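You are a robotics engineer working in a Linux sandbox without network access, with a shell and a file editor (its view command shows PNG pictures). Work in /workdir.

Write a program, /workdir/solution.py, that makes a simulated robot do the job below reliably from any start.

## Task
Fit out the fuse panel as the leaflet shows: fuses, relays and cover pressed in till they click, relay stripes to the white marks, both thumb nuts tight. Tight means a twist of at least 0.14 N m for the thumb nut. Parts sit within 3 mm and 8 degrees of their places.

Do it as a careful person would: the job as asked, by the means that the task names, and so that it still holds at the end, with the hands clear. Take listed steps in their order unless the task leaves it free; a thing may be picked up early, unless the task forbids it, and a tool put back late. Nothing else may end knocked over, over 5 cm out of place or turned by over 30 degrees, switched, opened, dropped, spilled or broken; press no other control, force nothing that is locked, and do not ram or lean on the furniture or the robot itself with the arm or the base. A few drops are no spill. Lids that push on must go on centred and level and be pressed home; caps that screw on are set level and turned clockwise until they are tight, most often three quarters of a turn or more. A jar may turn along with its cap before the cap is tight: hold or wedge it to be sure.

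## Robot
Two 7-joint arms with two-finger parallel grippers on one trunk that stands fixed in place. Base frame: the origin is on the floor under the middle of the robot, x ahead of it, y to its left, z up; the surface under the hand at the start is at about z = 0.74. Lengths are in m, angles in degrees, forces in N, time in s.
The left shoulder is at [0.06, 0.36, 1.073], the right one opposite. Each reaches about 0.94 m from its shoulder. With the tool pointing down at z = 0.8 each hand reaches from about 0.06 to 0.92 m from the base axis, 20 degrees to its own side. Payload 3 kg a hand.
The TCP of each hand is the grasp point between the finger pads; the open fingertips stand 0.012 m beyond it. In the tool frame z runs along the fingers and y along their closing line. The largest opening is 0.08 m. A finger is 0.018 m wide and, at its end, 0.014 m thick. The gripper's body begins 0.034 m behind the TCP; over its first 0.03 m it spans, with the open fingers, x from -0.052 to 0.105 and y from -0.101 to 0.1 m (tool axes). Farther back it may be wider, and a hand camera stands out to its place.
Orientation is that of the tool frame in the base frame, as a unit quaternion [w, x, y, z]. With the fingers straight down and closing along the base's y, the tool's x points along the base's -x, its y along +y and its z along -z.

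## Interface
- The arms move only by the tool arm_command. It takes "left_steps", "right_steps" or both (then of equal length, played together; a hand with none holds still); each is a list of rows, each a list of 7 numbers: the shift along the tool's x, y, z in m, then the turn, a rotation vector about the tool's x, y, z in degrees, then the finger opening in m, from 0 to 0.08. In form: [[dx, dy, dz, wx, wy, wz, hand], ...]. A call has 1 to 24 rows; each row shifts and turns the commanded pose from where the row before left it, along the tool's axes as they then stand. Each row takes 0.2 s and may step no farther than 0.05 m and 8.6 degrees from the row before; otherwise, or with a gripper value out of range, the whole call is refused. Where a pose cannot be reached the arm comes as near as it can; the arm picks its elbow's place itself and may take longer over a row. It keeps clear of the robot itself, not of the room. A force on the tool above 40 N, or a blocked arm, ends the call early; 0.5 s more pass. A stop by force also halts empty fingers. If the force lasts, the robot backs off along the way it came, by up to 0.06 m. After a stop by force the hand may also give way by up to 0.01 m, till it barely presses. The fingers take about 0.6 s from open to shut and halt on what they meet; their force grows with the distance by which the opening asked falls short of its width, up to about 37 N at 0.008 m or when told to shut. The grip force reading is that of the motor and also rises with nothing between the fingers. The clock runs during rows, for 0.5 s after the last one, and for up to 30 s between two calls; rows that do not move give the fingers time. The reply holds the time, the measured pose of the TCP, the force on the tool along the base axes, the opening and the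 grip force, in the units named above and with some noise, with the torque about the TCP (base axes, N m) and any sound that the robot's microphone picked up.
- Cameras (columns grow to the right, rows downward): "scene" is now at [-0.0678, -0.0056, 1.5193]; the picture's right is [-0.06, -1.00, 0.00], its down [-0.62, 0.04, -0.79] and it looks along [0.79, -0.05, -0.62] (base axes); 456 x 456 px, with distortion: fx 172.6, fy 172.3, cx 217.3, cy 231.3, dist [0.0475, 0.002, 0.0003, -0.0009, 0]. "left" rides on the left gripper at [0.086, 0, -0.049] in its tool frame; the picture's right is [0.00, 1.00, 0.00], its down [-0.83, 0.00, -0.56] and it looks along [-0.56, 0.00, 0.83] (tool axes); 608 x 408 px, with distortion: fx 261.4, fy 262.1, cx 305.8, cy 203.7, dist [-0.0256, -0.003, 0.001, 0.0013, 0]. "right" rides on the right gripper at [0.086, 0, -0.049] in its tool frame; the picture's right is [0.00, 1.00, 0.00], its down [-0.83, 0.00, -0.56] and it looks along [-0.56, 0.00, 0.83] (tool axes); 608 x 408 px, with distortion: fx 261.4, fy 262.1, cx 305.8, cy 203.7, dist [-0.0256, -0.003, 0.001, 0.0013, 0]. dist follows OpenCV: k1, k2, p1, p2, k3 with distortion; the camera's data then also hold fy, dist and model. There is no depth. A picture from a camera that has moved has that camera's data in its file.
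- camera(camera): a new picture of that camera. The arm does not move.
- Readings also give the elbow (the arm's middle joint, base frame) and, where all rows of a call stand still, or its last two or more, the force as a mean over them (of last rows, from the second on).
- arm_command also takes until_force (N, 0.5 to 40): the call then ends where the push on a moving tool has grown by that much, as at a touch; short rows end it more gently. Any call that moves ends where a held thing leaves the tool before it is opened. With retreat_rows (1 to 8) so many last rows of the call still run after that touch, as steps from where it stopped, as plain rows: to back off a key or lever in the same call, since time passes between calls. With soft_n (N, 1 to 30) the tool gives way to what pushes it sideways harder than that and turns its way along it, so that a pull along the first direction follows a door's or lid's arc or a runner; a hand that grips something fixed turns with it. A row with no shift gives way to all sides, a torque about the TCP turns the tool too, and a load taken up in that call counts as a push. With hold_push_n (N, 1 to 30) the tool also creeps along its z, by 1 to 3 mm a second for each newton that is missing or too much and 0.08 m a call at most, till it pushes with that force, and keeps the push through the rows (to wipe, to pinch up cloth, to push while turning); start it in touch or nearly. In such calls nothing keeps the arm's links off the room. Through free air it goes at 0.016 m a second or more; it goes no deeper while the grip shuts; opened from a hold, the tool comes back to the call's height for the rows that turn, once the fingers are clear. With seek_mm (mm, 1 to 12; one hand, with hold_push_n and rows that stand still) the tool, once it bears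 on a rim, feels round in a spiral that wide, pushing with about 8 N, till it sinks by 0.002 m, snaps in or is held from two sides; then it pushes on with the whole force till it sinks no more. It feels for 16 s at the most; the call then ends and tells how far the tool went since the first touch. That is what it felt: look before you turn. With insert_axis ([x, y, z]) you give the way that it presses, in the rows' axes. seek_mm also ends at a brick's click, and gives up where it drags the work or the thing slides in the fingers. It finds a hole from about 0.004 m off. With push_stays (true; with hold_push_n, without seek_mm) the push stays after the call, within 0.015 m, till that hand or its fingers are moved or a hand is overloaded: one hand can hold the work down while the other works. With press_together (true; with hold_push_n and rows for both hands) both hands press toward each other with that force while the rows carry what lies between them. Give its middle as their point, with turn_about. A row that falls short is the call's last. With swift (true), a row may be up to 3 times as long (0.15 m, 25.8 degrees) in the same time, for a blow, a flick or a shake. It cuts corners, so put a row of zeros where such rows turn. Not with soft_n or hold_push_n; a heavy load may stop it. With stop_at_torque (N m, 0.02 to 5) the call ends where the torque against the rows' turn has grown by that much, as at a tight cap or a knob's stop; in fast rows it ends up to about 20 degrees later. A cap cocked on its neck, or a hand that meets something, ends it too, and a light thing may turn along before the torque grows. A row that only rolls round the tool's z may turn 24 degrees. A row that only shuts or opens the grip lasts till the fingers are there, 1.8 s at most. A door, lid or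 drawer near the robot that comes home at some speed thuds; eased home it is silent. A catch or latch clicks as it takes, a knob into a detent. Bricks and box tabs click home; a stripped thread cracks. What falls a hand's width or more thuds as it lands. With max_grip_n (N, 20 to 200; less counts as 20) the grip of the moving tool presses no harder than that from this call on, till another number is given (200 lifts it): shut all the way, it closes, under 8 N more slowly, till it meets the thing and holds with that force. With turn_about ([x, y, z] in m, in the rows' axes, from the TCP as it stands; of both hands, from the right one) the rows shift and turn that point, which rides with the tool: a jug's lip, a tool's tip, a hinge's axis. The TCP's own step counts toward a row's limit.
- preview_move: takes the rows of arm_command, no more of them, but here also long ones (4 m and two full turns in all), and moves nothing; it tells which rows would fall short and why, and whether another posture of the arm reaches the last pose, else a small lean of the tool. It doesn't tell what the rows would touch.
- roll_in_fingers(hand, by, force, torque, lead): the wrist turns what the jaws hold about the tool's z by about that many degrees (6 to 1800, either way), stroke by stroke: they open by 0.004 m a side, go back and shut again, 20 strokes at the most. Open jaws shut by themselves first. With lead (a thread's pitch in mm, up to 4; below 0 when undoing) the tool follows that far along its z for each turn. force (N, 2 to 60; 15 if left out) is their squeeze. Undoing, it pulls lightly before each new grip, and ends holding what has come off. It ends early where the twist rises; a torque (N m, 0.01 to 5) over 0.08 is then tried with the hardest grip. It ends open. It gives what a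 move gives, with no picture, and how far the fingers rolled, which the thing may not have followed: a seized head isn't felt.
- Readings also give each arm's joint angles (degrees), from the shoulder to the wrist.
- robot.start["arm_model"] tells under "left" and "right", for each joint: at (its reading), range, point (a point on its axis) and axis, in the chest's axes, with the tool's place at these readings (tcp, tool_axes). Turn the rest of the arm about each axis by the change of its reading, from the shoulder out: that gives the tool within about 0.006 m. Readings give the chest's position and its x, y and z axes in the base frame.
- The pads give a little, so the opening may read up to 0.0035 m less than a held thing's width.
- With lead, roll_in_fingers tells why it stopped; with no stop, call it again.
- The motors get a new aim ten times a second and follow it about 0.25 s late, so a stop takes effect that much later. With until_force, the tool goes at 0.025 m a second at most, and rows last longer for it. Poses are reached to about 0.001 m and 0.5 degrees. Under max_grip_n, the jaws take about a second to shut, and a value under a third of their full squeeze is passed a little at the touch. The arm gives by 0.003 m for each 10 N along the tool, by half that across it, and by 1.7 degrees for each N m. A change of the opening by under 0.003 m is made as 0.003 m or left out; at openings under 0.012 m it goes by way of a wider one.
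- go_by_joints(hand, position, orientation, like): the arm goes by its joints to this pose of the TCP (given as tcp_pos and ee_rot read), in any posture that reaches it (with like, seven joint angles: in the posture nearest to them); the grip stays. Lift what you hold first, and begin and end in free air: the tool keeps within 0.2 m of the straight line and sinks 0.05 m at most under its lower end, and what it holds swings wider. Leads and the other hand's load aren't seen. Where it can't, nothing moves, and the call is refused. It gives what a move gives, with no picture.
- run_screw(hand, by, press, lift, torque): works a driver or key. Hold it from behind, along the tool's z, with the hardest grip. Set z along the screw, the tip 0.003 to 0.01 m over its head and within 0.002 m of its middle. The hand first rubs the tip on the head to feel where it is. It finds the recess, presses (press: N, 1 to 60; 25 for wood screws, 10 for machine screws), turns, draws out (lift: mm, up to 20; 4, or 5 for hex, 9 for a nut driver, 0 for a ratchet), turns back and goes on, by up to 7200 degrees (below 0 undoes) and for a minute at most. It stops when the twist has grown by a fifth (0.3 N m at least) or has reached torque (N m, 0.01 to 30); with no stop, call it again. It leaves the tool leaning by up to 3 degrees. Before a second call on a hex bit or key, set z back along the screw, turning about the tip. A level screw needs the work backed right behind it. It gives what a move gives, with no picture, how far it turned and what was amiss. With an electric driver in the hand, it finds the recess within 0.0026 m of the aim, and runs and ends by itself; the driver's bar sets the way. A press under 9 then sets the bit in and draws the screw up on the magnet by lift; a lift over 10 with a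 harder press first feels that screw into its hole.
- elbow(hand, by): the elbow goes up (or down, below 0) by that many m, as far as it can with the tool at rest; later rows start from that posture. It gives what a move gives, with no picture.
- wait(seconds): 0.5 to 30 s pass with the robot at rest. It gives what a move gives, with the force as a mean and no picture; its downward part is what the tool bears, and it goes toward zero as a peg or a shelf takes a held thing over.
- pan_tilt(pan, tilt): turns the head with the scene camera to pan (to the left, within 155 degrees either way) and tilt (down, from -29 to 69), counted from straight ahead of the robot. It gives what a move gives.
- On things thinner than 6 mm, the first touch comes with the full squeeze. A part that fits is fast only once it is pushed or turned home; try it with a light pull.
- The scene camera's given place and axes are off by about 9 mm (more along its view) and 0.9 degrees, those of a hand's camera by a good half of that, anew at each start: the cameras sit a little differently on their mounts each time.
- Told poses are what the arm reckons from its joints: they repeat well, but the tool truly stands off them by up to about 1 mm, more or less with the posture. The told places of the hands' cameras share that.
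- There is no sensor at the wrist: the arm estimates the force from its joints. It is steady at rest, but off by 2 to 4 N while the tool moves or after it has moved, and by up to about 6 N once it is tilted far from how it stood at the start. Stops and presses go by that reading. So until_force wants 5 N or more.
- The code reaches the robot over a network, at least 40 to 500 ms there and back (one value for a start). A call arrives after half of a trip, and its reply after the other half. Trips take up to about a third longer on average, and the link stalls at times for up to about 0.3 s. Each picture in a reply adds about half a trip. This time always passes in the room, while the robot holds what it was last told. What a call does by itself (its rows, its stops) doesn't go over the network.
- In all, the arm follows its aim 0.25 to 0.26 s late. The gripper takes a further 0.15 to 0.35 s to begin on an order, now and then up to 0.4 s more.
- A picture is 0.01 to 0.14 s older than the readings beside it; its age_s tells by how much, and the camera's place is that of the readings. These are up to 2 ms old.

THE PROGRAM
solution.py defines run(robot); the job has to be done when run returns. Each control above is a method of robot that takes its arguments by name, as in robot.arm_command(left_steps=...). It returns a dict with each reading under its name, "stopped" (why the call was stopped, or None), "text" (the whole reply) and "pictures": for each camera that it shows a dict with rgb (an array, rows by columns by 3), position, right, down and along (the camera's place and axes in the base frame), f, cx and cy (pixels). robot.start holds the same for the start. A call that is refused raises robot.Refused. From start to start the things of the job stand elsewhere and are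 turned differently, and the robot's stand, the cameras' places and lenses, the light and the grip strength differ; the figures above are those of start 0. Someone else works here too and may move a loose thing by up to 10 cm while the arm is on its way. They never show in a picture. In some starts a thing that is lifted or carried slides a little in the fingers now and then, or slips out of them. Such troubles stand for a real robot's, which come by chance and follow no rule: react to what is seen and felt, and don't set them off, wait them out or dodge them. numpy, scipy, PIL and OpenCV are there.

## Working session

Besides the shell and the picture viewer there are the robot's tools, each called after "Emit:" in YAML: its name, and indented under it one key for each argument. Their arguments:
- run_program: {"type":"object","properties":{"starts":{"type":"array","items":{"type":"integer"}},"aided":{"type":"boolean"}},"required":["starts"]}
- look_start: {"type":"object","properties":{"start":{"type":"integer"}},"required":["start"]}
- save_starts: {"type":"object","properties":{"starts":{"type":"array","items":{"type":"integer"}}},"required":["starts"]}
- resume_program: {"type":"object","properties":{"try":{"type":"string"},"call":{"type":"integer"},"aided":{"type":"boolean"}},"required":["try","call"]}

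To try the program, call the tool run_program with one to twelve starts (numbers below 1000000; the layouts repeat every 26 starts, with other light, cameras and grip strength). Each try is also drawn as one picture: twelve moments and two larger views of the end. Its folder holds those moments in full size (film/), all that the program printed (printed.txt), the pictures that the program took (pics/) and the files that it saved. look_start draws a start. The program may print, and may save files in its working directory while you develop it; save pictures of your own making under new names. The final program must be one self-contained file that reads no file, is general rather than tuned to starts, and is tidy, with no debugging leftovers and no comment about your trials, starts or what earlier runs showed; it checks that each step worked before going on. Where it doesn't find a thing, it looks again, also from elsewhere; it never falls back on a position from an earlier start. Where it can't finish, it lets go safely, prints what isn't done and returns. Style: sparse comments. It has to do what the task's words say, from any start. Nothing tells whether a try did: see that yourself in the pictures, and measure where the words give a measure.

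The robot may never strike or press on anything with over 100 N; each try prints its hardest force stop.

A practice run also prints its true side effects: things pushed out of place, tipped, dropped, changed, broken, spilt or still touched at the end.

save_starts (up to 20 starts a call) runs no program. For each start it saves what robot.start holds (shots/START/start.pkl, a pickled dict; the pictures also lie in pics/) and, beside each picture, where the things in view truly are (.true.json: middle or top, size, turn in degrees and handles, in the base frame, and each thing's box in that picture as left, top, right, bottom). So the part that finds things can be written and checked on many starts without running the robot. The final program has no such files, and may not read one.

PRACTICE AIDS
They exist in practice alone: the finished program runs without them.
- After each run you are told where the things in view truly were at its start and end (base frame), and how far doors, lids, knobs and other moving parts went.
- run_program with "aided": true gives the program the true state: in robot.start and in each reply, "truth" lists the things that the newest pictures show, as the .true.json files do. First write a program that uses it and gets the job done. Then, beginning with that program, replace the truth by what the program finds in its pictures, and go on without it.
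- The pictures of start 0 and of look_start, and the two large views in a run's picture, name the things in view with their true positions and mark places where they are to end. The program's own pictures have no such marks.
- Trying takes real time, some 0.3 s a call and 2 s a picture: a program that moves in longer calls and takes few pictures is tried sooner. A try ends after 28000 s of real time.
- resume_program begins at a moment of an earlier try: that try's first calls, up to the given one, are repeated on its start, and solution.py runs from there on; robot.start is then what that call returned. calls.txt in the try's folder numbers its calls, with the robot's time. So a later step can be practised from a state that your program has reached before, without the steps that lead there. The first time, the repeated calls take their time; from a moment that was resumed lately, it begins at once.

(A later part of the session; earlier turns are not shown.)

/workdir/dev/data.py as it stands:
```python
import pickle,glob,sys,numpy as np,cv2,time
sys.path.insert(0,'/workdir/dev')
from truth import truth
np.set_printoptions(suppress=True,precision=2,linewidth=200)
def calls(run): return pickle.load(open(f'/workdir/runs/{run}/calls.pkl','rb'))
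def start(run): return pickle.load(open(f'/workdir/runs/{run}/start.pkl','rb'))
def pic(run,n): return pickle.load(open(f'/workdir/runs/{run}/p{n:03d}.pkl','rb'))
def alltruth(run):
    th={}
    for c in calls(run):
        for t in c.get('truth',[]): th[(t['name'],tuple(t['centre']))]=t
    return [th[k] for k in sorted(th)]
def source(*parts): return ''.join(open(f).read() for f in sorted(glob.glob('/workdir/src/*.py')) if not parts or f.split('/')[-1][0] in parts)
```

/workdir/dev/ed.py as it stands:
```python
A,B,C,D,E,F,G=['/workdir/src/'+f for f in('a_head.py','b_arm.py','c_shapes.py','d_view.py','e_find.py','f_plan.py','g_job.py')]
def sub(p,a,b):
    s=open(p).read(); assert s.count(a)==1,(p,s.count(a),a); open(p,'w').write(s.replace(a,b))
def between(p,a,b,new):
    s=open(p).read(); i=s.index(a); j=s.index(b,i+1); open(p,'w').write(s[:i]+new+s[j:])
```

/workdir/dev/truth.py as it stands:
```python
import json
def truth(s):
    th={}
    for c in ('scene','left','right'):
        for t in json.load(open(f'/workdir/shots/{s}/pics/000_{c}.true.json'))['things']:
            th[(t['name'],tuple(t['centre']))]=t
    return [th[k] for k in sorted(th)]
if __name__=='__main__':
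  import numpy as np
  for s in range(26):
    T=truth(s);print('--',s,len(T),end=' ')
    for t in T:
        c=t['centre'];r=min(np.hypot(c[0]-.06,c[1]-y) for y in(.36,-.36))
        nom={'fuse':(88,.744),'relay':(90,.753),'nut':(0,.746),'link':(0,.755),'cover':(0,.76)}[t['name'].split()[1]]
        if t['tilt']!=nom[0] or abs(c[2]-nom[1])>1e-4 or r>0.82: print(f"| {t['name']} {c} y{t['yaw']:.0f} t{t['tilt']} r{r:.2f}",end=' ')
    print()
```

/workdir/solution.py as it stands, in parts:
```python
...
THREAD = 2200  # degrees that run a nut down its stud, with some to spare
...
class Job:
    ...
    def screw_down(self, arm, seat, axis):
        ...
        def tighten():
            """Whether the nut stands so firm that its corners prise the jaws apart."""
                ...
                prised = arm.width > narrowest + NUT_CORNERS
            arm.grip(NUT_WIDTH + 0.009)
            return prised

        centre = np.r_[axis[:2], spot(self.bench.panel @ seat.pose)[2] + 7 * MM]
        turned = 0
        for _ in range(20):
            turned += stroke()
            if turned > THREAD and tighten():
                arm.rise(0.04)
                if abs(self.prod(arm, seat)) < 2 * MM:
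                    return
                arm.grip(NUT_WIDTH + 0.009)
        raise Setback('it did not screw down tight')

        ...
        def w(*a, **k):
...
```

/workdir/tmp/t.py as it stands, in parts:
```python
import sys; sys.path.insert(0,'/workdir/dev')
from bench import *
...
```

```bash
cd /workdir && cat src/*.py > solution.py && cat > dev/t11.py <<'E'
from data import *
import matplotlib; matplotlib.use('Agg')
E
cat > dev/t11.py <<'E'
from data import *
for f in sorted(glob.glob('/workdir/runs/032_*/torque.txt')):
    run=f.split('/')[-2]; print(run)
    d={}
    for l in open(f):
        name,_,rest=l.partition(' ['); d.setdefault(name[:11],{})[name.split()[-1]]=np.array(eval('['+rest))
    for n,s in d.items():
        b=s['free+'][1:,0].mean(); bm=s['free-'][1:,0].mean(); t=s['tight']; m=t[:,0]-b; w=t[:,2]*1e3
        rising=np.array([i>0 and i+2<len(w) and w[i+2]>w[i-1]+.3 and w[i]<w.min()+.9 and w[i+1]>=w[i] and w[i]>=w[i-1] for i in range(len(w))])
        print(f'  {n}: base+ {b:.2f} (sd {s["free+"][1:,0].std():.2f}) base- {bm:.2f}  mean {m.mean():.2f}  flank mean {m[rising].mean():.2f} (n {rising.sum()})  gain stepped {t[:,1].min():.0f}..{t[:,1].max():.0f} end {t[-1,1]:.0f}; fast {s["fast"][:,1]}')
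        print('     Mz ',' '.join(f'{v*100:3.0f}' for v in m)); print('     w  ',' '.join(f'{(v-18)*10:3.0f}' for v in w)); print('     nut',' '.join(f'{v:3.0f}' for v in t[:,1]))
        print('     undo Mz',' '.join(f'{(v-bm)*100:3.0f}' for v in s['undo'][:,0]),'| nut',' '.join(f'{v:3.0f}' for v in s['undo'][:,1]))
    cs=calls(run); row=[]
    for i,c in enumerate(cs):
        if c['call']=='arm_command' and c['args'].get('max_grip_n')==200 and len(cs)>i+3:
            h='left' if 'left_steps' in c['args'] else 'right'; p=np.array(c[h+'_tcp_pos'])
            def nut(c):
                ts=[t for t in c.get('truth',[]) if t['name']=='thumb nut' and np.hypot(*(np.array(t['centre'][:2])-p[:2]))<.006 and .77<t['centre'][2]<.78]
                return ts[0]['yaw'] if ts else None
            j=i+1; seq=[]
            while cs[j]['call']=='arm_command' and cs[j]['args'].get(h+'_steps')==[[0,0,0,0,0,4,0]]:
                seq.append(j); j+=1
            if 0<len(seq)<34 and nut(cs[i-1]) is not None:
                y0=nut(cs[i-1]); print('   own stroke',c[h+'_grip_force'],'N',[(round(cs[k][h+'_grip_width']*1e3,1),round((y0-nut(cs[k])+180)%360-180)) for k in [i]+seq+[j]])
E
cd dev; ./py t11.py; grep "passed its limit" ../runs/032_start7/trace.txt | cut -c1-250
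```

```text
032_start105
  thumb nut 1: base+ 0.07 (sd 0.05) base- 0.06  mean 0.10  flank mean 0.28 (n 7)  gain stepped 0..3 end 3; fast [3. 3.]
     Mz   17  32  32  19  15  10   3   6   5  -9 -13   7  29  27  13  10  12  11  14   6  -2 -20  -6  32  23  20  24  14  10  12   8  -3  -0 -20
     w     7  11  15  19  19  23  23  19  19  15  11   7  11  15  19  19  23  23  23  19  15  11   7  11  11  15  19  23  23  23  19  19  15  11
     nut   0   1   1   1   1   1   1   1   1   1   1   1   1   2   2   2   2   2   2   2   2   2   2   2   2   3   3   3   3   3   3   3   3   3
     undo Mz   5   1   2   1  18  -3 -15 -35 -15 -11 -31 -22 -12  -7 | nut   3   3   3   3   3   3   3   1  -2  -5  -8 -11 -14 -17
  thumb nut 2: base+ 0.06 (sd 0.05) base- 0.08  mean 0.12  flank mean 0.29 (n 7)  gain stepped 0..3 end 3; fast [3. 3.]
     Mz    3  -8  -4 -13  10  29  28  22  21  14   2  10   2  -3  -4   5  27  40  18  19  20   2  10   5   8  -4  -5  18  34  32  22  17  20  18
     w    19  19  15  11   7  11  15  19  19  23  23  23  19  15  11   7   7  11  15  19  19  23  23  19  19  15  11   7  11  15  19  19  23  23
     nut   0   0   0   0   0   0   0   0   1   1   1   1   1   1   1   1   1   1   1   1   2   2   2   2   2   2   2   2   2   2   2   2   2   3
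     undo Mz -34 -33 -30 -39 -14 -22  -9  -9  -6  -3  -5   1  -3  -8 | nut   3   1  -3  -6  -9 -12 -15 -18 -22 -25 -28 -31 -34 -37
   own stroke 29.3 N [(19.9, 0), (19.9, 0), (20.3, 0), (20.3, 0), (19.9, 0), (19.9, 0), (19.5, 0), (19.1, 0), (18.7, 0), (18.7, 1), (19.1, 4), (19.5, 4), (19.9, 4), (28.9, 4)]
   own stroke 28.9 N [(19.1, 0), (18.7, 0), (19.1, 0), (19.1, 1), (19.5, 1), (19.9, 2), (28.9, 2)]
032_start12
  thumb nut 1: base+ 0.01 (sd 0.06) base- -0.04  mean 0.20  flank mean 0.35 (n 11)  gain stepped -1..5 end 5; fast [6. 6.]
     Mz   28  65  30  27  25  20  20  24   8  18  -5  -2  23  42  48  41  14  28  21  21   4  -3  -9   8  22  36  23  30  26  36  23   7   4  -6
     w     8   9  12  16  17  19  20  20  17  15  10   8   8   9  13  16  19  20  20  19  17  15  10   8   8  10  15  16  17  19  19  17  16  13
     nut  -1   0   0   1   1   1   1   1   1   1   1   1   2   2   2   3   3   3   3   4   4   4   3   3   4   4   4   5   5   5   5   5   5   5
     undo Mz  25   2  11 -16 -31 -39 -55 -38 -33 -20 -23 -10  -8 -19 | nut   6   6   6   6   6   5   5   4   4   3   3   2   2   2
  thumb nut 2: base+ -0.01 (sd 0.06) base- -0.02  mean 0.20  flank mean 0.38 (n 10)  gain stepped -1..5 end 5; fast [5. 6.]
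     Mz  -11 -19  12  36  24  38  33  38  27  13   8   6   2  -7   8  43  46  34  31  25  19   6  18   4  -1  -2  28  40  42  49  34  32  10  -2
     w    15  10   8   8  10  15  17  17  19  19  17  16  13   9   8   8  10  15  17  19  19  19  17  15  12   8   8   8  12  15  17  19  19  19
     nut  -1  -1  -1   0   0   0   1   1   1   1   1   1   1   1   1   2   2   2   3   3   3   3   3   3   3   3   3   4   4   4   5   5   5   5
     undo Mz -16 -30 -62 -62 -52 -25 -33 -38 -35 -33 -20 -15 -16 -17 | nut   6   6   5   3   0  -3  -6 -10 -12 -16 -19 -23 -26 -29
   own stroke 43.9 N [(20.0, 0), (20.0, 0), (19.9, 0), (19.6, 0), (19.2, 0), (18.9, 0), (18.8, 0), (18.8, 3), (18.8, 6), (18.8, 9), (18.9, 12), (19.0, 15), (19.3, 15), (19.7, 15), (28.7, 16)]
   own stroke 43.9 N [(19.6, 0), (19.6, 3), (19.9, 4), (20.0, 4), (20.0, 4), (19.9, 5), (19.7, 5), (19.5, 5), (19.0, 5), (18.8, 5), (18.8, 5), (18.8, 8), (18.8, 11), (19.0, 13), (19.5, 13), (19.7, 13), (28.7, 14)]
032_start125
  thumb nut 1: base+ 0.02 (sd 0.11) base- -0.03  mean 0.10  flank mean 0.28 (n 10)  gain stepped 0..5 end 5; fast [5. 5.]
     Mz    1  -1  -9 -23  -3  14  33  37  27   4   7   0   6 -10  -8 -21   5  24  34  33  25  -3  16  22  20   0 -23 -15  13  51  28  15  13  10
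     w    20  18  15  10   7   7  10  12  18  20  20  20  20  18  12  10   7   7  10  15  18  20  20  20  18  15  12   7   7  10  12  15  18  20
     nut   0   0   0   0   0   0   1   1   2   2   2   2   2   2   2   2   2   2   3   3   3   3   4   4   4   4   4   4   4   4   4   5   5   5
     undo Mz -34 -27  -9 -14  -3 -12 -16 -30 -30 -13  -1  -1  12  12 | nut   5   4   4   3   3   3   2   2   2   2   2   2   2   2
  thumb nut 2: base+ -0.06 (sd 0.09) base- -0.13  mean 0.19  flank mean 0.41 (n 10)  gain stepped 0..4 end 4; fast [4. 5.]
     Mz   23  17  13  -7  10  44  51  40  44  48  28  18  -4  -6 -12 -28   4  37  43  47  28   9  11   1   4  -4 -14 -13  23  46  45  39  45  14
     w    20  18  15  10   7   7  10  12  18  20  20  20  20  18  15  10   7   7  10  15  18  20  20  20  18  15  12   7   7  10  12  15  18  20
     nut   0   0   0   0   0   0   0   1   1   1   1   2   2   2   2   1   1   2   2   2   3   3   3   3   3   3   3   3   3   3   4   4   4   4
     undo Mz -44 -47 -29 -27 -12  -3   3  -8  -3 -11   0  19  14  10 | nut   4   4   3   3   2   2   2   2   1   1   1   1   1   1
   own stroke 44.3 N [(18.7, 0), (18.7, 1), (18.7, 5), (18.7, 8), (18.7, 11), (19.0, 13), (19.2, 14), (19.8, 14), (28.6, 14)]
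   own stroke 44.3 N [(18.7, 0), (18.7, 2), (18.7, 6), (18.7, 9), (19.0, 12), (19.2, 12), (19.5, 13), (19.8, 13), (28.9, 13)]
032_start18
  thumb nut 1: base+ -0.07 (sd 0.06) base- -0.08  mean 0.11  flank mean 0.23 (n 4)  gain stepped 0..2 end 2; fast [2. 2.]
     Mz   13  29  22  18  13  -7  -9  -4  -3  16  30  17  13  23   9  13   3  -1  -6  -8  -1  27  29  16  28  15  12   2   3  15   5  -6  26  26
     w    16  19  21  23  21  19  18  15  11   9  11  13  18  19  21  23  21  19  16  12  11   9  12  16  19  21  23  21  19  18  15  11   9  11
     nut   0   0   0   0   0   0   0   0   0   0   0   0   1   1   1   1   1   1   1   1   1   1   1   1   2   2   2   2   2   2   2   2   2   2
     undo Mz -10  -7 -14   2  17  10  -1  13 -14 -29 -35 -22 -23  -8 | nut   2   2   2   2   2   2   2   2   2   1  -1  -4  -7 -11
  thumb nut 2: base+ -0.04 (sd 0.06) base- -0.01  mean 0.08  flank mean 0.22 (n 7)  gain stepped 0..3 end 3; fast [3. 3.]
     Mz    4  -6  -4  -4 -15  15  33  28  22  22  13   3   9 -15 -18 -15 -10  20  30  12  29  17   6   7   9   2 -16   0   6  24   8  11  19  13
     w    23  19  18  15  11   9  11  13  18  19  21  23  21  19  16  12   9  11  12  16  19  21  23  21  19  18  13  11   9  11  13  18  19  21
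     nut   0   0   0   0   0   0   0   0   1   1   1   1   1   1   1   1   1   1   1   1   2   2   2   2   2   2   2   2   2   2   2   2   2   3
     undo Mz -19 -27 -33 -30 -10 -12 -25 -12 -10  -3  -9 -12  14 -13 | nut   2   2   2   2   1   1   1   1   1   1   1   1   1   1
   own stroke 26.6 N [(20.1, 0), (20.3, 0), (20.1, 0), (19.9, 0), (19.8, 0), (19.5, 0), (19.1, 0), (18.9, 0), (19.1, 1), (19.2, 2), (19.6, 2), (19.9, 2), (29.0, 3)]
   own stroke 27.0 N [(19.6, 0), (19.3, 0), (19.1, 0), (18.9, 0), (19.1, 1), (19.3, 2), (19.6, 2), (19.9, 2), (29.0, 2)]
032_start7
  thumb nut 1: base+ 0.06 (sd 0.08) base- 0.04  mean 0.11  flank mean 0.20 (n 7)  gain stepped 0..3 end 3; fast [3. 3.]
     Mz   32  24  15  10   6   6   5   7   6  -2 -12   8  19  21  15  17  16   2  -2  -3   3   6  -0  26  23  23  19  16  10  13  12  17  10   8
     w    12  12  17  20  23  23  23  23  20  17  12   9  12  14  17  20  23  23  23  20  20  14  12   9  12  17  20  23  23  23  23  20  17  12
     nut   0   1   1   1   1   1   1   1   1   1   1   1   1   2   2   2   2   2   2   2   2   2   2   2   2   2   3   3   3   3   3   3   3   3
     undo Mz   9   9  15  18  25 -10 -14  -9 -18  -4   6  -8  -9   3 | nut   3   3   3   3   3   3   2  -1  -4  -7 -11 -14 -17 -20
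  thumb nut 2: base+ 0.07 (sd 0.05) base- -0.00  mean 0.03  flank mean 0.13 (n 8)  gain stepped 0..2 end 2; fast [2. 3.]
     Mz    9   4 -20  18  17   8  18  10   8  15   6  -0  -6 -16  -5  16   3   1  -4  -3   1   1  -9 -14 -20 -20   7  16  24  13   8  10  13   4
     w    17  14   9   9  14  17  20  23  23  23  23  20  17  12   9  12  17  20  20  23  23  23  20  17  14   9   9  12  17  20  23  23  23  23
     nut   0   0   0   0   0   0   0   1   1   1   1   1   1   1   1   1   1   1   1   2   2   2   2   2   2   2   2   2   2   2   2   2   2   2
     undo Mz  13 -17 -27 -18 -24 -17 -17 -12  -4 -11  -6  -6  -2  -3 | nut   3   3   2   2   2   1   1   1   1   0   0   0   0   0
   own stroke 22.9 N [(19.2, 0), (19.7, 0), (20.0, 0), (20.3, 0), (28.1, 0)]
   own stroke 22.8 N [(19.2, 0), (18.9, 0), (19.2, 0), (19.7, 1), (20.0, 1), (28.9, 1)]
[95]   arm_co r 5 0.0 {'until_force': 7} t 167.9 [0.6398, -0.1172, 0.7949] F [0.3, 0.8, -0.1] Mz -0.05 w 0.0189 q [19, 37, 4, 109, -5, 34, -174]  stopped in row 3 (right hand): the force on the tool passed its limit at 40 N (the readings are from aft
```

```bash
cd /workdir && dev/py - <<'E'
import sys; sys.path.insert(0,'/workdir/dev')
from ed import *
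sub(G,"if turned > THREAD and tighten():","if turned > THREAD and all(tighten() for _ in range(2)):")
E
cat src/*.py > solution.py && cp solution.py final_033.py && rm -rf src_033 && cp -r src src_033 && diff final_026.py solution.py; python3 -m pyflakes solution.py; python3 -c "import solution"; awk 'length>120' solution.py | wc -l; grep -n "open(\|truth\|pickle\|_hooks" solution.py | head
```

```text
1514a1515
> NUT_CORNERS = 0.85 * MM  # the jaws open by over this much on their way from its flats to its corners
1882,1884c1883,1885
<         """Strokes with a light grip, which slips on a seated nut; then slow ones with the full grip, by torque."""
<         def stroke(squeeze, degrees, step, **options):
<             """A fresh hold and a turn; how far it went, and whether it was stopped."""
---
>         """Long strokes with a light grip, which slips on a seated nut; then the full grip, till that slips too."""
>         def take_hold(squeeze, degrees):
>             """A fresh hold with room to turn; how far the wrist can go."""
1888,1891c1889,1890
<             start, holding = arm.pose, abs(arm.width - NUT_WIDTH) < 4 * MM
<             stopped = holding and arm.roll(min(arm.free_roll(arm.joints)[1], degrees), step, **options)
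<             arm.grip(NUT_WIDTH + 0.009)
<             if not holding:
---
>             if abs(arm.width - NUT_WIDTH) > 4 * MM:
>                 arm.grip(NUT_WIDTH + 0.009)
1894c1893,1909
<             return (heading((inverse(start) @ arm.pose)[:3, 0]) + 10) % 360 - 10, stopped
---
>             return min(arm.free_roll(arm.joints)[1], degrees)
> 
>         def stroke():
>             room, start = take_hold(24, 280), arm.pose
>             arm.roll(room, 14)
>             arm.grip(NUT_WIDTH + 0.009)
>             return (heading((inverse(start) @ arm.pose)[:3, 0]) + 10) % 360 - 10
> 
>         def tighten():
>             """Whether the nut stands so firm that its corners prise the jaws apart."""
>             room, narrowest, prised = take_hold(200, 120), arm.width, False
>             while room > 0 and not prised:
>                 arm.roll(4, 4)
>                 room, narrowest = room - 4, min(narrowest, arm.width)
>                 prised = arm.width > narrowest + NUT_CORNERS
>             arm.grip(NUT_WIDTH + 0.009)
>             return prised
1899,1900c1914,1915
<             turned += stroke(24, 280, 14)[0]
<             if turned > THREAD and all(stroke(200, 30, 2.5, stop_at_torque=0.24)[1] for _ in range(2)):
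---
>             turned += stroke()
>             if turned > THREAD and all(tighten() for _ in range(2)):
0
python3.13: No module named pyflakes
```

Emit:
run_program:
  starts: [107,108,109,113,115,117,120,126,137]

```text
start 107: the program ran to its end; ended at 1635 s after 1036 calls; force stops 0; side effects: none; picture: runs/033_start107/film.png
truly, at the start (base frame, m): copper link middle [0.6, -0.242, 0.755], turned 1.0 degrees; green fuse middle [0.738, 0.211, 0.744], turned -70.0 degrees; yellow fuse middle [0.509, 0.191, 0.744], turned -31.0 degrees; orange fuse middle [0.573, 0.299, 0.745], turned 180.0 degrees; yellow fuse middle [0.721, 0.477, 0.744], turned 81.0 degrees; blue fuse middle [0.484, 0.039, 0.744], turned -120.0 degrees; green fuse middle [0.562, 0.006, 0.744], turned 45.0 degrees; red fuse middle [0.658, 0.16, 0.744], turned -131.0 degrees; yellow fuse middle [0.519, 0.268, 0.744], turned -128.0 degrees; black relay middle [0.758, -0.023, 0.753], turned -13.0 degrees; blue relay middle [0.526, -0.065, 0.753], turned 176.0 degrees; black relay middle [0.416, -0.195, 0.753], turned -13.0 degrees; brown relay middle [0.452, -0.088, 0.753], turned -136.0 degrees; thumb nut middle [0.786, -0.201, 0.746], turned -168.0 degrees; thumb nut middle [0.496, -0.256, 0.746], turned -63.0 degrees; fuse cover middle [0.811, 0.295, 0.76], turned -95.0 degrees
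truly, at the end (base frame, m): copper link middle [0.665, -0.117, 0.77], turned -90.0 degrees; green fuse middle [0.631, 0.102, 0.779], turned -90.0 degrees; yellow fuse middle [0.631, 0.08, 0.779], turned 90.0 degrees; orange fuse middle [0.631, 0.058, 0.779], turned 90.0 degrees; yellow fuse middle [0.631, 0.036, 0.779], turned 90.0 degrees; blue fuse middle [0.631, 0.014, 0.779], turned -90.0 degrees; green fuse middle [0.631, -0.008, 0.779], turned 90.0 degrees; red fuse middle [0.631, -0.03, 0.779], turned -90.0 degrees; yellow fuse middle [0.631, -0.052, 0.779], turned 90.0 degrees; black relay middle [0.708, 0.004, 0.779], turned -90.0 degrees; blue relay middle [0.708, 0.053, 0.778], turned -90.0 degrees; black relay middle [0.708, 0.103, 0.778], turned -90.0 degrees; brown relay middle [0.708, -0.047, 0.778], turned -90.0 degrees; thumb nut middle [0.691, -0.117, 0.778], turned 81.0 degrees; thumb nut middle [0.639, -0.117, 0.778], turned 73.0 degrees; fuse cover middle [0.63, 0.025, 0.781], turned -90.0 degrees
The panel is fitted out.

start 108: the program ran to its end; ended at 1836 s after 965 calls; force stops 0; side effects: none; picture: runs/033_start108/film.png
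truly, at the start (base frame, m): copper link middle [0.553, -0.372, 0.755], turned 23.0 degrees; green fuse middle [0.856, 0.156, 0.744], turned 36.0 degrees; yellow fuse middle [0.674, 0.075, 0.744], turned 70.0 degrees; orange fuse middle [0.535, 0.219, 0.744], turned 135.0 degrees; yellow fuse middle [0.83, -0.042, 0.744], turned -180.0 degrees; blue fuse middle [0.555, -0.177, 0.744], turned -109.0 degrees; green fuse middle [0.836, 0.05, 0.744], turned -6.0 degrees; red fuse middle [0.541, 0.307, 0.744], turned -174.0 degrees; yellow fuse middle [0.794, -0.002, 0.748], turned 1.0 degrees; black relay middle [0.558, -0.28, 0.753], turned -174.0 degrees; blue relay middle [0.647, -0.411, 0.756], turned -149.0 degrees; black relay middle [0.811, -0.109, 0.753], turned -158.0 degrees; brown relay middle [0.783, -0.491, 0.753], turned -63.0 degrees; thumb nut middle [0.642, -0.268, 0.746], turned 36.0 degrees; thumb nut middle [0.813, -0.312, 0.746], turned -39.0 degrees; fuse cover middle [0.758, 0.203, 0.76], turned -98.0 degrees
truly, at the end (base frame, m): copper link middle [0.665, -0.217, 0.77], turned -89.0 degrees; green fuse middle [0.631, 0.002, 0.779], turned 90.0 degrees; yellow fuse middle [0.631, -0.02, 0.779], turned 90.0 degrees; orange fuse middle [0.631, -0.042, 0.779], turned 90.0 degrees; yellow fuse middle [0.631, -0.152, 0.779], turned 90.0 degrees; blue fuse middle [0.631, -0.086, 0.779], turned -90.0 degrees; green fuse middle [0.631, -0.108, 0.779], turned -90.0 degrees; red fuse middle [0.631, -0.13, 0.779], turned 90.0 degrees; yellow fuse middle [0.631, -0.064, 0.779], turned -90.0 degrees; black relay middle [0.708, -0.097, 0.778], turned -90.0 degrees; blue relay middle [0.708, -0.047, 0.778], turned -90.0 degrees; black relay middle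 [0.708, 0.003, 0.778], turned -90.0 degrees; brown relay middle [0.708, -0.147, 0.778], turned -90.0 degrees; thumb nut middle [0.639, -0.217, 0.778], turned 130.0 degrees; thumb nut middle [0.691, -0.217, 0.778], turned 118.0 degrees; fuse cover middle [0.63, -0.075, 0.781], turned -90.0 degrees
The panel is fitted out.

start 109: the program ran to its end; ended at 1735 s after 1022 calls; force stops 0; side effects: none; picture: runs/033_start109/film.png
truly, at the start (base frame, m): copper link middle [0.544, -0.27, 0.755], turned 38.0 degrees; green fuse middle [0.783, 0.181, 0.744], turned -78.0 degrees; yellow fuse middle [0.832, 0.014, 0.744], turned -4.0 degrees; orange fuse middle [0.547, 0.305, 0.744], turned -131.0 degrees; yellow fuse middle [0.472, 0.188, 0.744], turned -124.0 degrees; blue fuse middle [0.762, 0.105, 0.75], turned 97.0 degrees; green fuse middle [0.492, 0.083, 0.744], turned 101.0 degrees; red fuse middle [0.693, 0.161, 0.745], turned 156.0 degrees; yellow fuse middle [0.557, 0.01, 0.744], turned -52.0 degrees; black relay middle [0.58, -0.481, 0.753], turned -130.0 degrees; blue relay middle [0.819, -0.097, 0.753], turned 25.0 degrees; black relay middle [0.652, -0.425, 0.753], turned -118.0 degrees; brown relay middle [0.487, -0.105, 0.753], turned -83.0 degrees; thumb nut middle [0.829, -0.143, 0.746], turned 88.0 degrees; thumb nut middle [0.848, -0.295, 0.746], turned 9.0 degrees; fuse cover middle [0.866, 0.364, 0.76], turned -140.0 degrees
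truly, at the end (base frame, m): copper link middle [0.665, -0.117, 0.77], turned -90.0 degrees; green fuse middle [0.63, 0.102, 0.779], turned 90.0 degrees; yellow fuse middle [0.631, -0.052, 0.779], turned -90.0 degrees; orange fuse middle [0.631, 0.058, 0.779], turned 90.0 degrees; yellow fuse middle [0.63, 0.08, 0.779], turned 90.0 degrees; blue fuse middle [0.63, 0.014, 0.779], turned 90.0 degrees; green fuse middle [0.631, -0.008, 0.779], turned 90.0 degrees; red fuse middle [0.63, -0.03, 0.779], turned -90.0 degrees; yellow fuse middle [0.631, 0.036, 0.779], turned -90.0 degrees; black relay middle [0.708, 0.003, 0.778], turned -90.0 degrees; blue relay middle [0.708, 0.053, 0.778], turned -90.0 degrees; black relay middle [0.708, 0.103, 0.778], turned -90.0 degrees; brown relay middle [0.708, -0.047, 0.778], turned -90.0 degrees; thumb nut middle [0.691, -0.117, 0.778], turned -110.0 degrees; thumb nut middle [0.639, -0.117, 0.778], turned 174.0 degrees; fuse cover middle [0.63, 0.025, 0.781], turned 90.0 degrees
The panel is fitted out.

start 113: the program ran to its end; ended at 2115 s after 1125 calls; force stops 0; side effects: none; picture: runs/033_start113/film.png
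truly, at the start (base frame, m): copper link middle [0.584, -0.19, 0.755], turned 12.0 degrees; green fuse middle [0.5, -0.007, 0.744], turned -100.0 degrees; yellow fuse middle [0.62, 0.539, 0.744], turned 40.0 degrees; orange fuse middle [0.505, 0.461, 0.744], turned -76.0 degrees; yellow fuse middle [0.437, 0.361, 0.744], turned -136.0 degrees; blue fuse middle [0.449, 0.042, 0.744], turned 72.0 degrees; green fuse middle [0.885, 0.295, 0.744], turned 79.0 degrees; red fuse middle [0.666, 0.213, 0.744], turned 58.0 degrees; yellow fuse middle [0.499, 0.229, 0.744], turned 116.0 degrees; black relay middle [0.472, -0.076, 0.753], turned 113.0 degrees; blue relay middle [0.803, -0.091, 0.753], turned 9.0 degrees; black relay middle [0.829, -0.211, 0.753], turned -83.0 degrees; brown relay middle [0.783, 0.087, 0.761], turned -5.0 degrees; thumb nut middle [0.486, -0.196, 0.746], turned -39.0 degrees; thumb nut middle [0.382, -0.179, 0.746], turned -31.0 degrees; fuse cover middle [0.77, 0.338, 0.76], turned -88.0 degrees
truly, at the end (base frame, m): copper link middle [0.666, -0.067, 0.77], turned 90.0 degrees; yellow fuse middle [0.63, 0.086, 0.779], turned 90.0 degrees; yellow fuse middle [0.631, -0.002, 0.779], turned 90.0 degrees; blue fuse middle [0.63, 0.064, 0.779], turned 90.0 degrees; green fuse middle [0.631, 0.042, 0.779], turned 90.0 degrees; red fuse middle [0.63, 0.02, 0.779], turned 90.0 degrees; black relay middle [0.708, 0.153, 0.778], turned -90.0 degrees; blue relay middle [0.708, 0.103, 0.778], turned -90.0 degrees; black relay middle [0.708, 0.053, 0.778], turned -90.0 degrees; brown relay middle [0.708, 0.003, 0.778], turned -90.0 degrees; thumb nut middle [0.639, -0.067, 0.778], turned -144.0 degrees; thumb nut middle [0.691, -0.067, 0.778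], turned 67.0 degrees; fuse cover middle [0.63, 0.075, 0.781], turned -90.0 degrees; fuse holder middle [0.645, 0.335, 0.749], turned -90.0 degrees; link rest middle [0.584, -0.19, 0.747], turned -78.0 degrees; relay holder middle [0.695, -0.215, 0.748], turned -90.0 degrees
The panel is fitted out.

start 115: the program ran to its end; ended at 1536 s after 924 calls; force stops 0; side effects: none; picture: runs/033_start115/film.png
truly, at the start (base frame, m): copper link middle [0.483, -0.113, 0.755], turned -9.0 degrees; green fuse middle [0.538, 0.095, 0.744], turned 52.0 degrees; yellow fuse middle [0.728, 0.257, 0.744], turned 167.0 degrees; orange fuse middle [0.666, 0.209, 0.744], turned -78.0 degrees; yellow fuse middle [0.842, 0.23, 0.744], turned 176.0 degrees; blue fuse middle [0.423, 0.37, 0.744], turned 141.0 degrees; green fuse middle [0.505, 0.159, 0.744], turned -136.0 degrees; red fuse middle [0.532, 0.333, 0.744], turned -31.0 degrees; yellow fuse middle [0.823, 0.329, 0.744], turned -140.0 degrees; black relay middle [0.59, -0.17, 0.753], turned 68.0 degrees; blue relay middle [0.798, -0.352, 0.753], turned 108.0 degrees; black relay middle [0.576, -0.32, 0.753], turned -78.0 degrees; brown relay middle [0.789, -0.054, 0.753], turned -70.0 degrees; thumb nut middle [0.486, 0.043, 0.746], turned 161.0 degrees; thumb nut middle [0.771, -0.125, 0.746], turned 60.0 degrees; fuse cover middle [0.598, 0.502, 0.76], turned -177.0 degrees
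truly, at the end (base frame, m): copper link middle [0.664, -0.066, 0.77], turned -90.0 degrees; green fuse middle [0.631, 0.152, 0.779], turned 90.0 degrees; yellow fuse middle [0.631, -0.002, 0.779], turned -90.0 degrees; orange fuse middle [0.631, 0.108, 0.779], turned 90.0 degrees; yellow fuse middle [0.631, 0.086, 0.779], turned 90.0 degrees; blue fuse middle [0.631, 0.064, 0.779], turned 90.0 degrees; green fuse middle [0.631, 0.042, 0.779], turned 90.0 degrees; red fuse middle [0.631, 0.02, 0.779], turned 90.0 degrees; yellow fuse middle [0.631, 0.13, 0.779], turned 90.0 degrees; black relay middle [0.708, 0.153, 0.778], turned -90.0 degrees; blue relay middle [0.708, 0.103, 0.778], turned -90.0 degrees; black relay middle [0.708, 0.053, 0.778], turned -90.0 degrees; brown relay middle [0.708, 0.003, 0.778], turned -90.0 degrees; thumb nut middle [0.639, -0.067, 0.778], turned -77.0 degrees; thumb nut middle [0.691, -0.067, 0.778], turned -157.0 degrees; fuse cover middle [0.63, 0.075, 0.781], turned 90.0 degrees
The panel is fitted out.

start 117: the program ran to its end; ended at 1836 s after 1030 calls; force stops 0; side effects: none; picture: runs/033_start117/film.png
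truly, at the start (base frame, m): copper link middle [0.486, -0.152, 0.755], turned 16.0 degrees; green fuse middle [0.814, 0.124, 0.744], turned -92.0 degrees; yellow fuse middle [0.769, 0.188, 0.744], turned 33.0 degrees; orange fuse middle [0.628, 0.178, 0.744], turned -137.0 degrees; yellow fuse middle [0.441, 0.264, 0.744], turned 169.0 degrees; blue fuse middle [0.442, 0.339, 0.744], turned 167.0 degrees; green fuse middle [0.804, 0.254, 0.744], turned 169.0 degrees; red fuse middle [0.832, 0.171, 0.744], turned -27.0 degrees; yellow fuse middle [0.794, 0.024, 0.748], turned -5.0 degrees; black relay middle [0.812, -0.102, 0.753], turned -20.0 degrees; blue relay middle [0.592, -0.213, 0.753], turned -105.0 degrees; black relay middle [0.501, -0.416, 0.753], turned -43.0 degrees; brown relay middle [0.802, -0.06, 0.758], turned 81.0 degrees; thumb nut middle [0.79, -0.154, 0.746], turned 90.0 degrees; thumb nut middle [0.695, -0.179, 0.746], turned 35.0 degrees; fuse cover middle [0.871, 0.393, 0.76], turned 110.0 degrees
truly, at the end (base frame, m): copper link middle [0.666, -0.117, 0.77], turned -90.0 degrees; green fuse middle [0.63, -0.008, 0.779], turned -90.0 degrees; yellow fuse middle [0.63, 0.036, 0.779], turned 90.0 degrees; orange fuse middle [0.63, 0.058, 0.779], turned 90.0 degrees; yellow fuse middle [0.631, 0.08, 0.779], turned 90.0 degrees; blue fuse middle [0.631, 0.014, 0.779], turned 90.0 degrees; green fuse middle [0.63, 0.102, 0.779], turned 90.0 degrees; red fuse middle [0.63, -0.03, 0.779], turned -90.0 degrees; yellow fuse middle [0.631, -0.052, 0.779], turned 90.0 degrees; black relay middle [0.708, 0.003, 0.778], turned -90.0 degrees; blue relay middle [0.708, 0.053, 0.778], turned -90.0 degrees; black relay middle [0.708, 0.103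, 0.778], turned -90.0 degrees; brown relay middle [0.707, -0.047, 0.778], turned -90.0 degrees; thumb nut middle [0.639, -0.117, 0.778], turned -93.0 degrees; thumb nut middle [0.691, -0.117, 0.778], turned 119.0 degrees; fuse cover middle [0.63, 0.025, 0.781], turned 90.0 degrees
The panel is fitted out.

start 120: the program ran to its end; ended at 1752 s after 1070 calls; force stops 0; side effects: none; picture: runs/033_start120/film.png
truly, at the start (base frame, m): copper link middle [0.512, -0.206, 0.755], turned 13.0 degrees; green fuse middle [0.49, 0.398, 0.744], turned 146.0 degrees; yellow fuse middle [0.761, 0.234, 0.744], turned 7.0 degrees; orange fuse middle [0.697, 0.413, 0.744], turned 18.0 degrees; yellow fuse middle [0.514, 0.003, 0.744], turned 16.0 degrees; blue fuse middle [0.824, 0.069, 0.744], turned -163.0 degrees; green fuse middle [0.564, 0.064, 0.744], turned 74.0 degrees; red fuse middle [0.455, 0.147, 0.744], turned 71.0 degrees; yellow fuse middle [0.801, -0.09, 0.744], turned -54.0 degrees; black relay middle [0.621, -0.471, 0.753], turned 132.0 degrees; blue relay middle [0.781, -0.156, 0.753], turned -83.0 degrees; black relay middle [0.795, -0.006, 0.758], turned -24.0 degrees; brown relay middle [0.472, -0.055, 0.753], turned 46.0 degrees; thumb nut middle [0.608, -0.197, 0.746], turned -21.0 degrees; thumb nut middle [0.583, -0.259, 0.746], turned 149.0 degrees; fuse cover middle [0.859, 0.386, 0.76], turned -124.0 degrees
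truly, at the end (base frame, m): copper link middle [0.666, -0.117, 0.77], turned -90.0 degrees; green fuse middle [0.631, 0.102, 0.779], turned 90.0 degrees; yellow fuse middle [0.631, 0.036, 0.779], turned 90.0 degrees; orange fuse middle [0.631, 0.058, 0.779], turned 90.0 degrees; yellow fuse middle [0.631, 0.08, 0.779], turned 90.0 degrees; blue fuse middle [0.631, 0.014, 0.779], turned -90.0 degrees; green fuse middle [0.631, -0.008, 0.779], turned -90.0 degrees; red fuse middle [0.631, -0.03, 0.779], turned 90.0 degrees; yellow fuse middle [0.631, -0.052, 0.779], turned -90.0 degrees; black relay middle [0.708, 0.103, 0.778], turned -90.0 degrees; blue relay middle [0.708, 0.053, 0.778], turned -90.0 degrees; black relay middle [0.708, 0.003, 0.778], turned -90.0 degrees; brown relay middle [0.708, -0.047, 0.778], turned -90.0 degrees; thumb nut middle [0.691, -0.117, 0.778], turned 115.0 degrees; thumb nut middle [0.639, -0.117, 0.778], turned -84.0 degrees; fuse cover middle [0.63, 0.025, 0.781], turned 90.0 degrees
The panel is fitted out.

start 126: the program ran to its end; ended at 1642 s after 1060 calls; force stops 1, the hardest at 40 N; side effects: none; picture: runs/033_start126/film.png
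truly, at the start (base frame, m): copper link middle [0.529, -0.301, 0.755], turned -9.0 degrees; green fuse middle [0.694, 0.174, 0.763], turned 81.0 degrees; yellow fuse middle [0.463, 0.209, 0.744], turned 160.0 degrees; orange fuse middle [0.761, 0.147, 0.744], turned -22.0 degrees; yellow fuse middle [0.482, 0.266, 0.744], turned 156.0 degrees; blue fuse middle [0.547, 0.029, 0.744], turned -165.0 degrees; green fuse middle [0.54, 0.387, 0.744], turned 165.0 degrees; red fuse middle [0.495, 0.045, 0.744], turned 77.0 degrees; yellow fuse middle [0.64, 0.13, 0.744], turned 108.0 degrees; black relay middle [0.599, -0.483, 0.753], turned -61.0 degrees; blue relay middle [0.645, -0.255, 0.756], turned -167.0 degrees; black relay middle [0.386, -0.083, 0.753], turned 25.0 degrees; brown relay middle [0.821, -0.109, 0.753], turned 93.0 degrees; thumb nut middle [0.779, -0.208, 0.746], turned 67.0 degrees; thumb nut middle [0.865, -0.355, 0.746], turned -128.0 degrees; fuse cover middle [0.893, 0.214, 0.76], turned 41.0 degrees
truly, at the end (base frame, m): copper link middle [0.666, -0.167, 0.77], turned -91.0 degrees; green fuse middle [0.631, -0.058, 0.779], turned 90.0 degrees; yellow fuse middle [0.63, -0.014, 0.779], turned 90.0 degrees; orange fuse middle [0.63, 0.008, 0.779], turned -90.0 degrees; yellow fuse middle [0.631, 0.03, 0.779], turned 90.0 degrees; blue fuse middle [0.63, -0.036, 0.779], turned -90.0 degrees; green fuse middle [0.631, 0.052, 0.779], turned 90.0 degrees; red fuse middle [0.63, -0.08, 0.779], turned 90.0 degrees; yellow fuse middle [0.63, -0.102, 0.779], turned 90.0 degrees; black relay middle [0.708, -0.047, 0.778], turned -90.0 degrees; blue relay middle [0.708, 0.002, 0.779], turned -90.0 degrees; black relay middle [0.708, 0.053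, 0.778], turned -90.0 degrees; brown relay middle [0.708, -0.097, 0.778], turned -90.0 degrees; thumb nut middle [0.639, -0.167, 0.778], turned -143.0 degrees; thumb nut middle [0.691, -0.167, 0.778], turned 162.0 degrees; fuse cover middle [0.63, -0.025, 0.781], turned -90.0 degrees
The panel is fitted out.

start 137: the program ran to its end; ended at 2637 s after 1429 calls; force stops 1, the hardest at 40 N; side effects: none; picture: runs/033_start137/film.png
truly, at the start (base frame, m): copper link middle [0.577, -0.276, 0.755], turned 3.0 degrees; green fuse middle [0.827, 0.072, 0.744], turned -108.0 degrees; yellow fuse middle [0.751, 0.156, 0.744], turned -2.0 degrees; orange fuse middle [0.656, 0.173, 0.746], turned -78.0 degrees; yellow fuse middle [0.488, 0.224, 0.744], turned 71.0 degrees; blue fuse middle [0.542, 0.038, 0.744], turned -103.0 degrees; green fuse middle [0.424, 0.066, 0.744], turned 110.0 degrees; red fuse middle [0.777, 0.389, 0.744], turned 131.0 degrees; yellow fuse middle [0.788, -0.024, 0.75], turned -5.0 degrees; black relay middle [0.801, -0.152, 0.753], turned -54.0 degrees; blue relay middle [0.846, -0.267, 0.753], turned -132.0 degrees; black relay middle [0.471, -0.072, 0.753], turned -171.0 degrees; brown relay middle [0.702, -0.381, 0.753], turned -94.0 degrees; thumb nut middle [0.541, -0.381, 0.746], turned 30.0 degrees; thumb nut middle [0.504, -0.026, 0.746], turned -172.0 degrees; fuse cover middle [0.93, 0.301, 0.76], turned -169.0 degrees
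truly, at the end (base frame, m): copper link middle [0.665, -0.117, 0.77], turned -91.0 degrees; green fuse middle [0.63, -0.008, 0.779], turned 90.0 degrees; yellow fuse middle [0.63, 0.036, 0.779], turned 90.0 degrees; orange fuse middle [0.631, 0.058, 0.779], turned -90.0 degrees; yellow fuse middle [0.631, 0.08, 0.779], turned 90.0 degrees; blue fuse middle [0.63, 0.014, 0.779], turned -90.0 degrees; red fuse middle [0.63, -0.03, 0.779], turned 90.0 degrees; yellow fuse middle [0.63, -0.052, 0.779], turned 90.0 degrees; black relay middle [0.708, 0.003, 0.778], turned -90.0 degrees; blue relay middle [0.708, 0.053, 0.779], turned -90.0 degrees; black relay middle [0.708, 0.103, 0.778], turned -90.0 degrees; brown relay middle [0.708, -0.047, 0.778], turned -90.0 degrees; thumb nut middle [0.639, -0.117, 0.778], turned 155.0 degrees; thumb nut middle [0.691, -0.117, 0.778], turned 175.0 degrees; fuse cover middle [0.63, 0.025, 0.781], turned -90.0 degrees; link rest middle [0.577, -0.276, 0.747], turned -87.0 degrees
The panel is fitted out.
```

```bash
cd /workdir && cmp solution.py final_033.py && echo same; for s in 113 137; do ls runs/033_start$s; ls runs/033_start$s/pics | grep png | tail -14; done; cat dev/mont.py
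```

```text
same
calls.txt
film
film.png
pics
printed.txt
solution.py
880_right.png
885_left.png
896_right.png
899_right.png
902_right.png
905_right.png
917_right.png
920_right.png
925_right.png
935_right.png
948_right.png
951_right.png
955_right.png
966_right.png
calls.txt
film
film.png
pics
printed.txt
solution.py
891_left.png
896_left.png
917_right.png
921_right.png
926_left.png
935_left.png
945_right.png
949_right.png
960_left.png
963_left.png
967_left.png
977_left.png
987_right.png
991_right.png
import sys,cv2,numpy as np
out,cols,scale=sys.argv[1],int(sys.argv[2]),float(sys.argv[3])
ims=[]
for f in sys.argv[4:]:
    im=cv2.imread(f)
    if '/pics/' in f and 'scene' not in f: im=im[::-1,::-1].copy()
    im=cv2.resize(im,None,fx=scale,fy=scale,interpolation=cv2.INTER_CUBIC if scale>=1 else cv2.INTER_AREA)
    cv2.putText(im,f.split('/')[-1][:-4],(3,14),0,0.5,(255,0,255),1)
    ims.append(im)
h=max(i.shape[0] for i in ims);w=max(i.shape[1] for i in ims)
ims=[cv2.copyMakeBorder(i,0,h-i.shape[0],0,w-i.shape[1],0) for i in ims]
while len(ims)%cols: ims.append(np.zeros_like(ims[0]))
cv2.imwrite(out,np.vstack([np.hstack(ims[i:i+cols]) for i in range(0,len(ims),cols)]))
```

View /workdir/runs/033_start113/film.png

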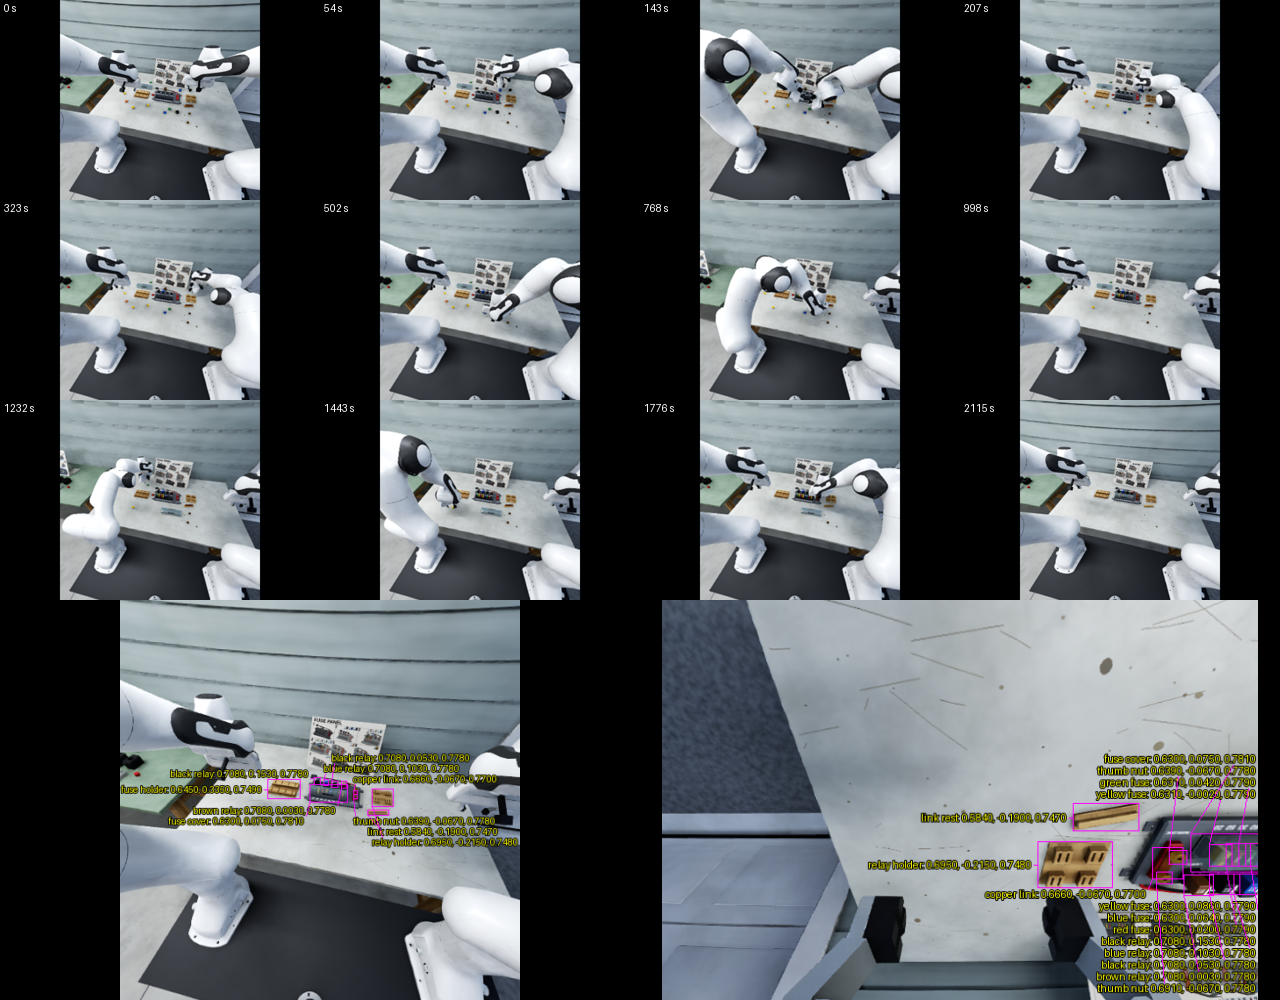

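```bash
cd /workdir && mkdir -p tmp && for s in 113 137; do fs=$(ls runs/033_start$s/pics/*.png | sort -t/ -k4 -V | tail -9); echo $fs | tr ' ' '\n' | sed 's/.*\///' | xargs; dev/py dev/mont.py /workdir/tmp/m$s.png 3 0.8 $(for f in $fs; do echo /workdir/$f; done); done; ls -la tmp/m113.png tmp/m137.png
```

```text
966_right.png 1062_right.png 1065_right.png 1069_right.png 1079_right.png 1166_right.png 1169_right.png 1173_right.png 1183_right.png
1431_right.png 1439_right.png 1446_right.png 1453_right.png 1468_right.png 1471_right.png 1475_right.png 1485_right.png 1492_right.png
-rw-r--r-- 1 agent agent 2119558 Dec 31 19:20 tmp/m113.png
-rw-r--r-- 1 agent agent 2168010 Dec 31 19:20 tmp/m137.png
```

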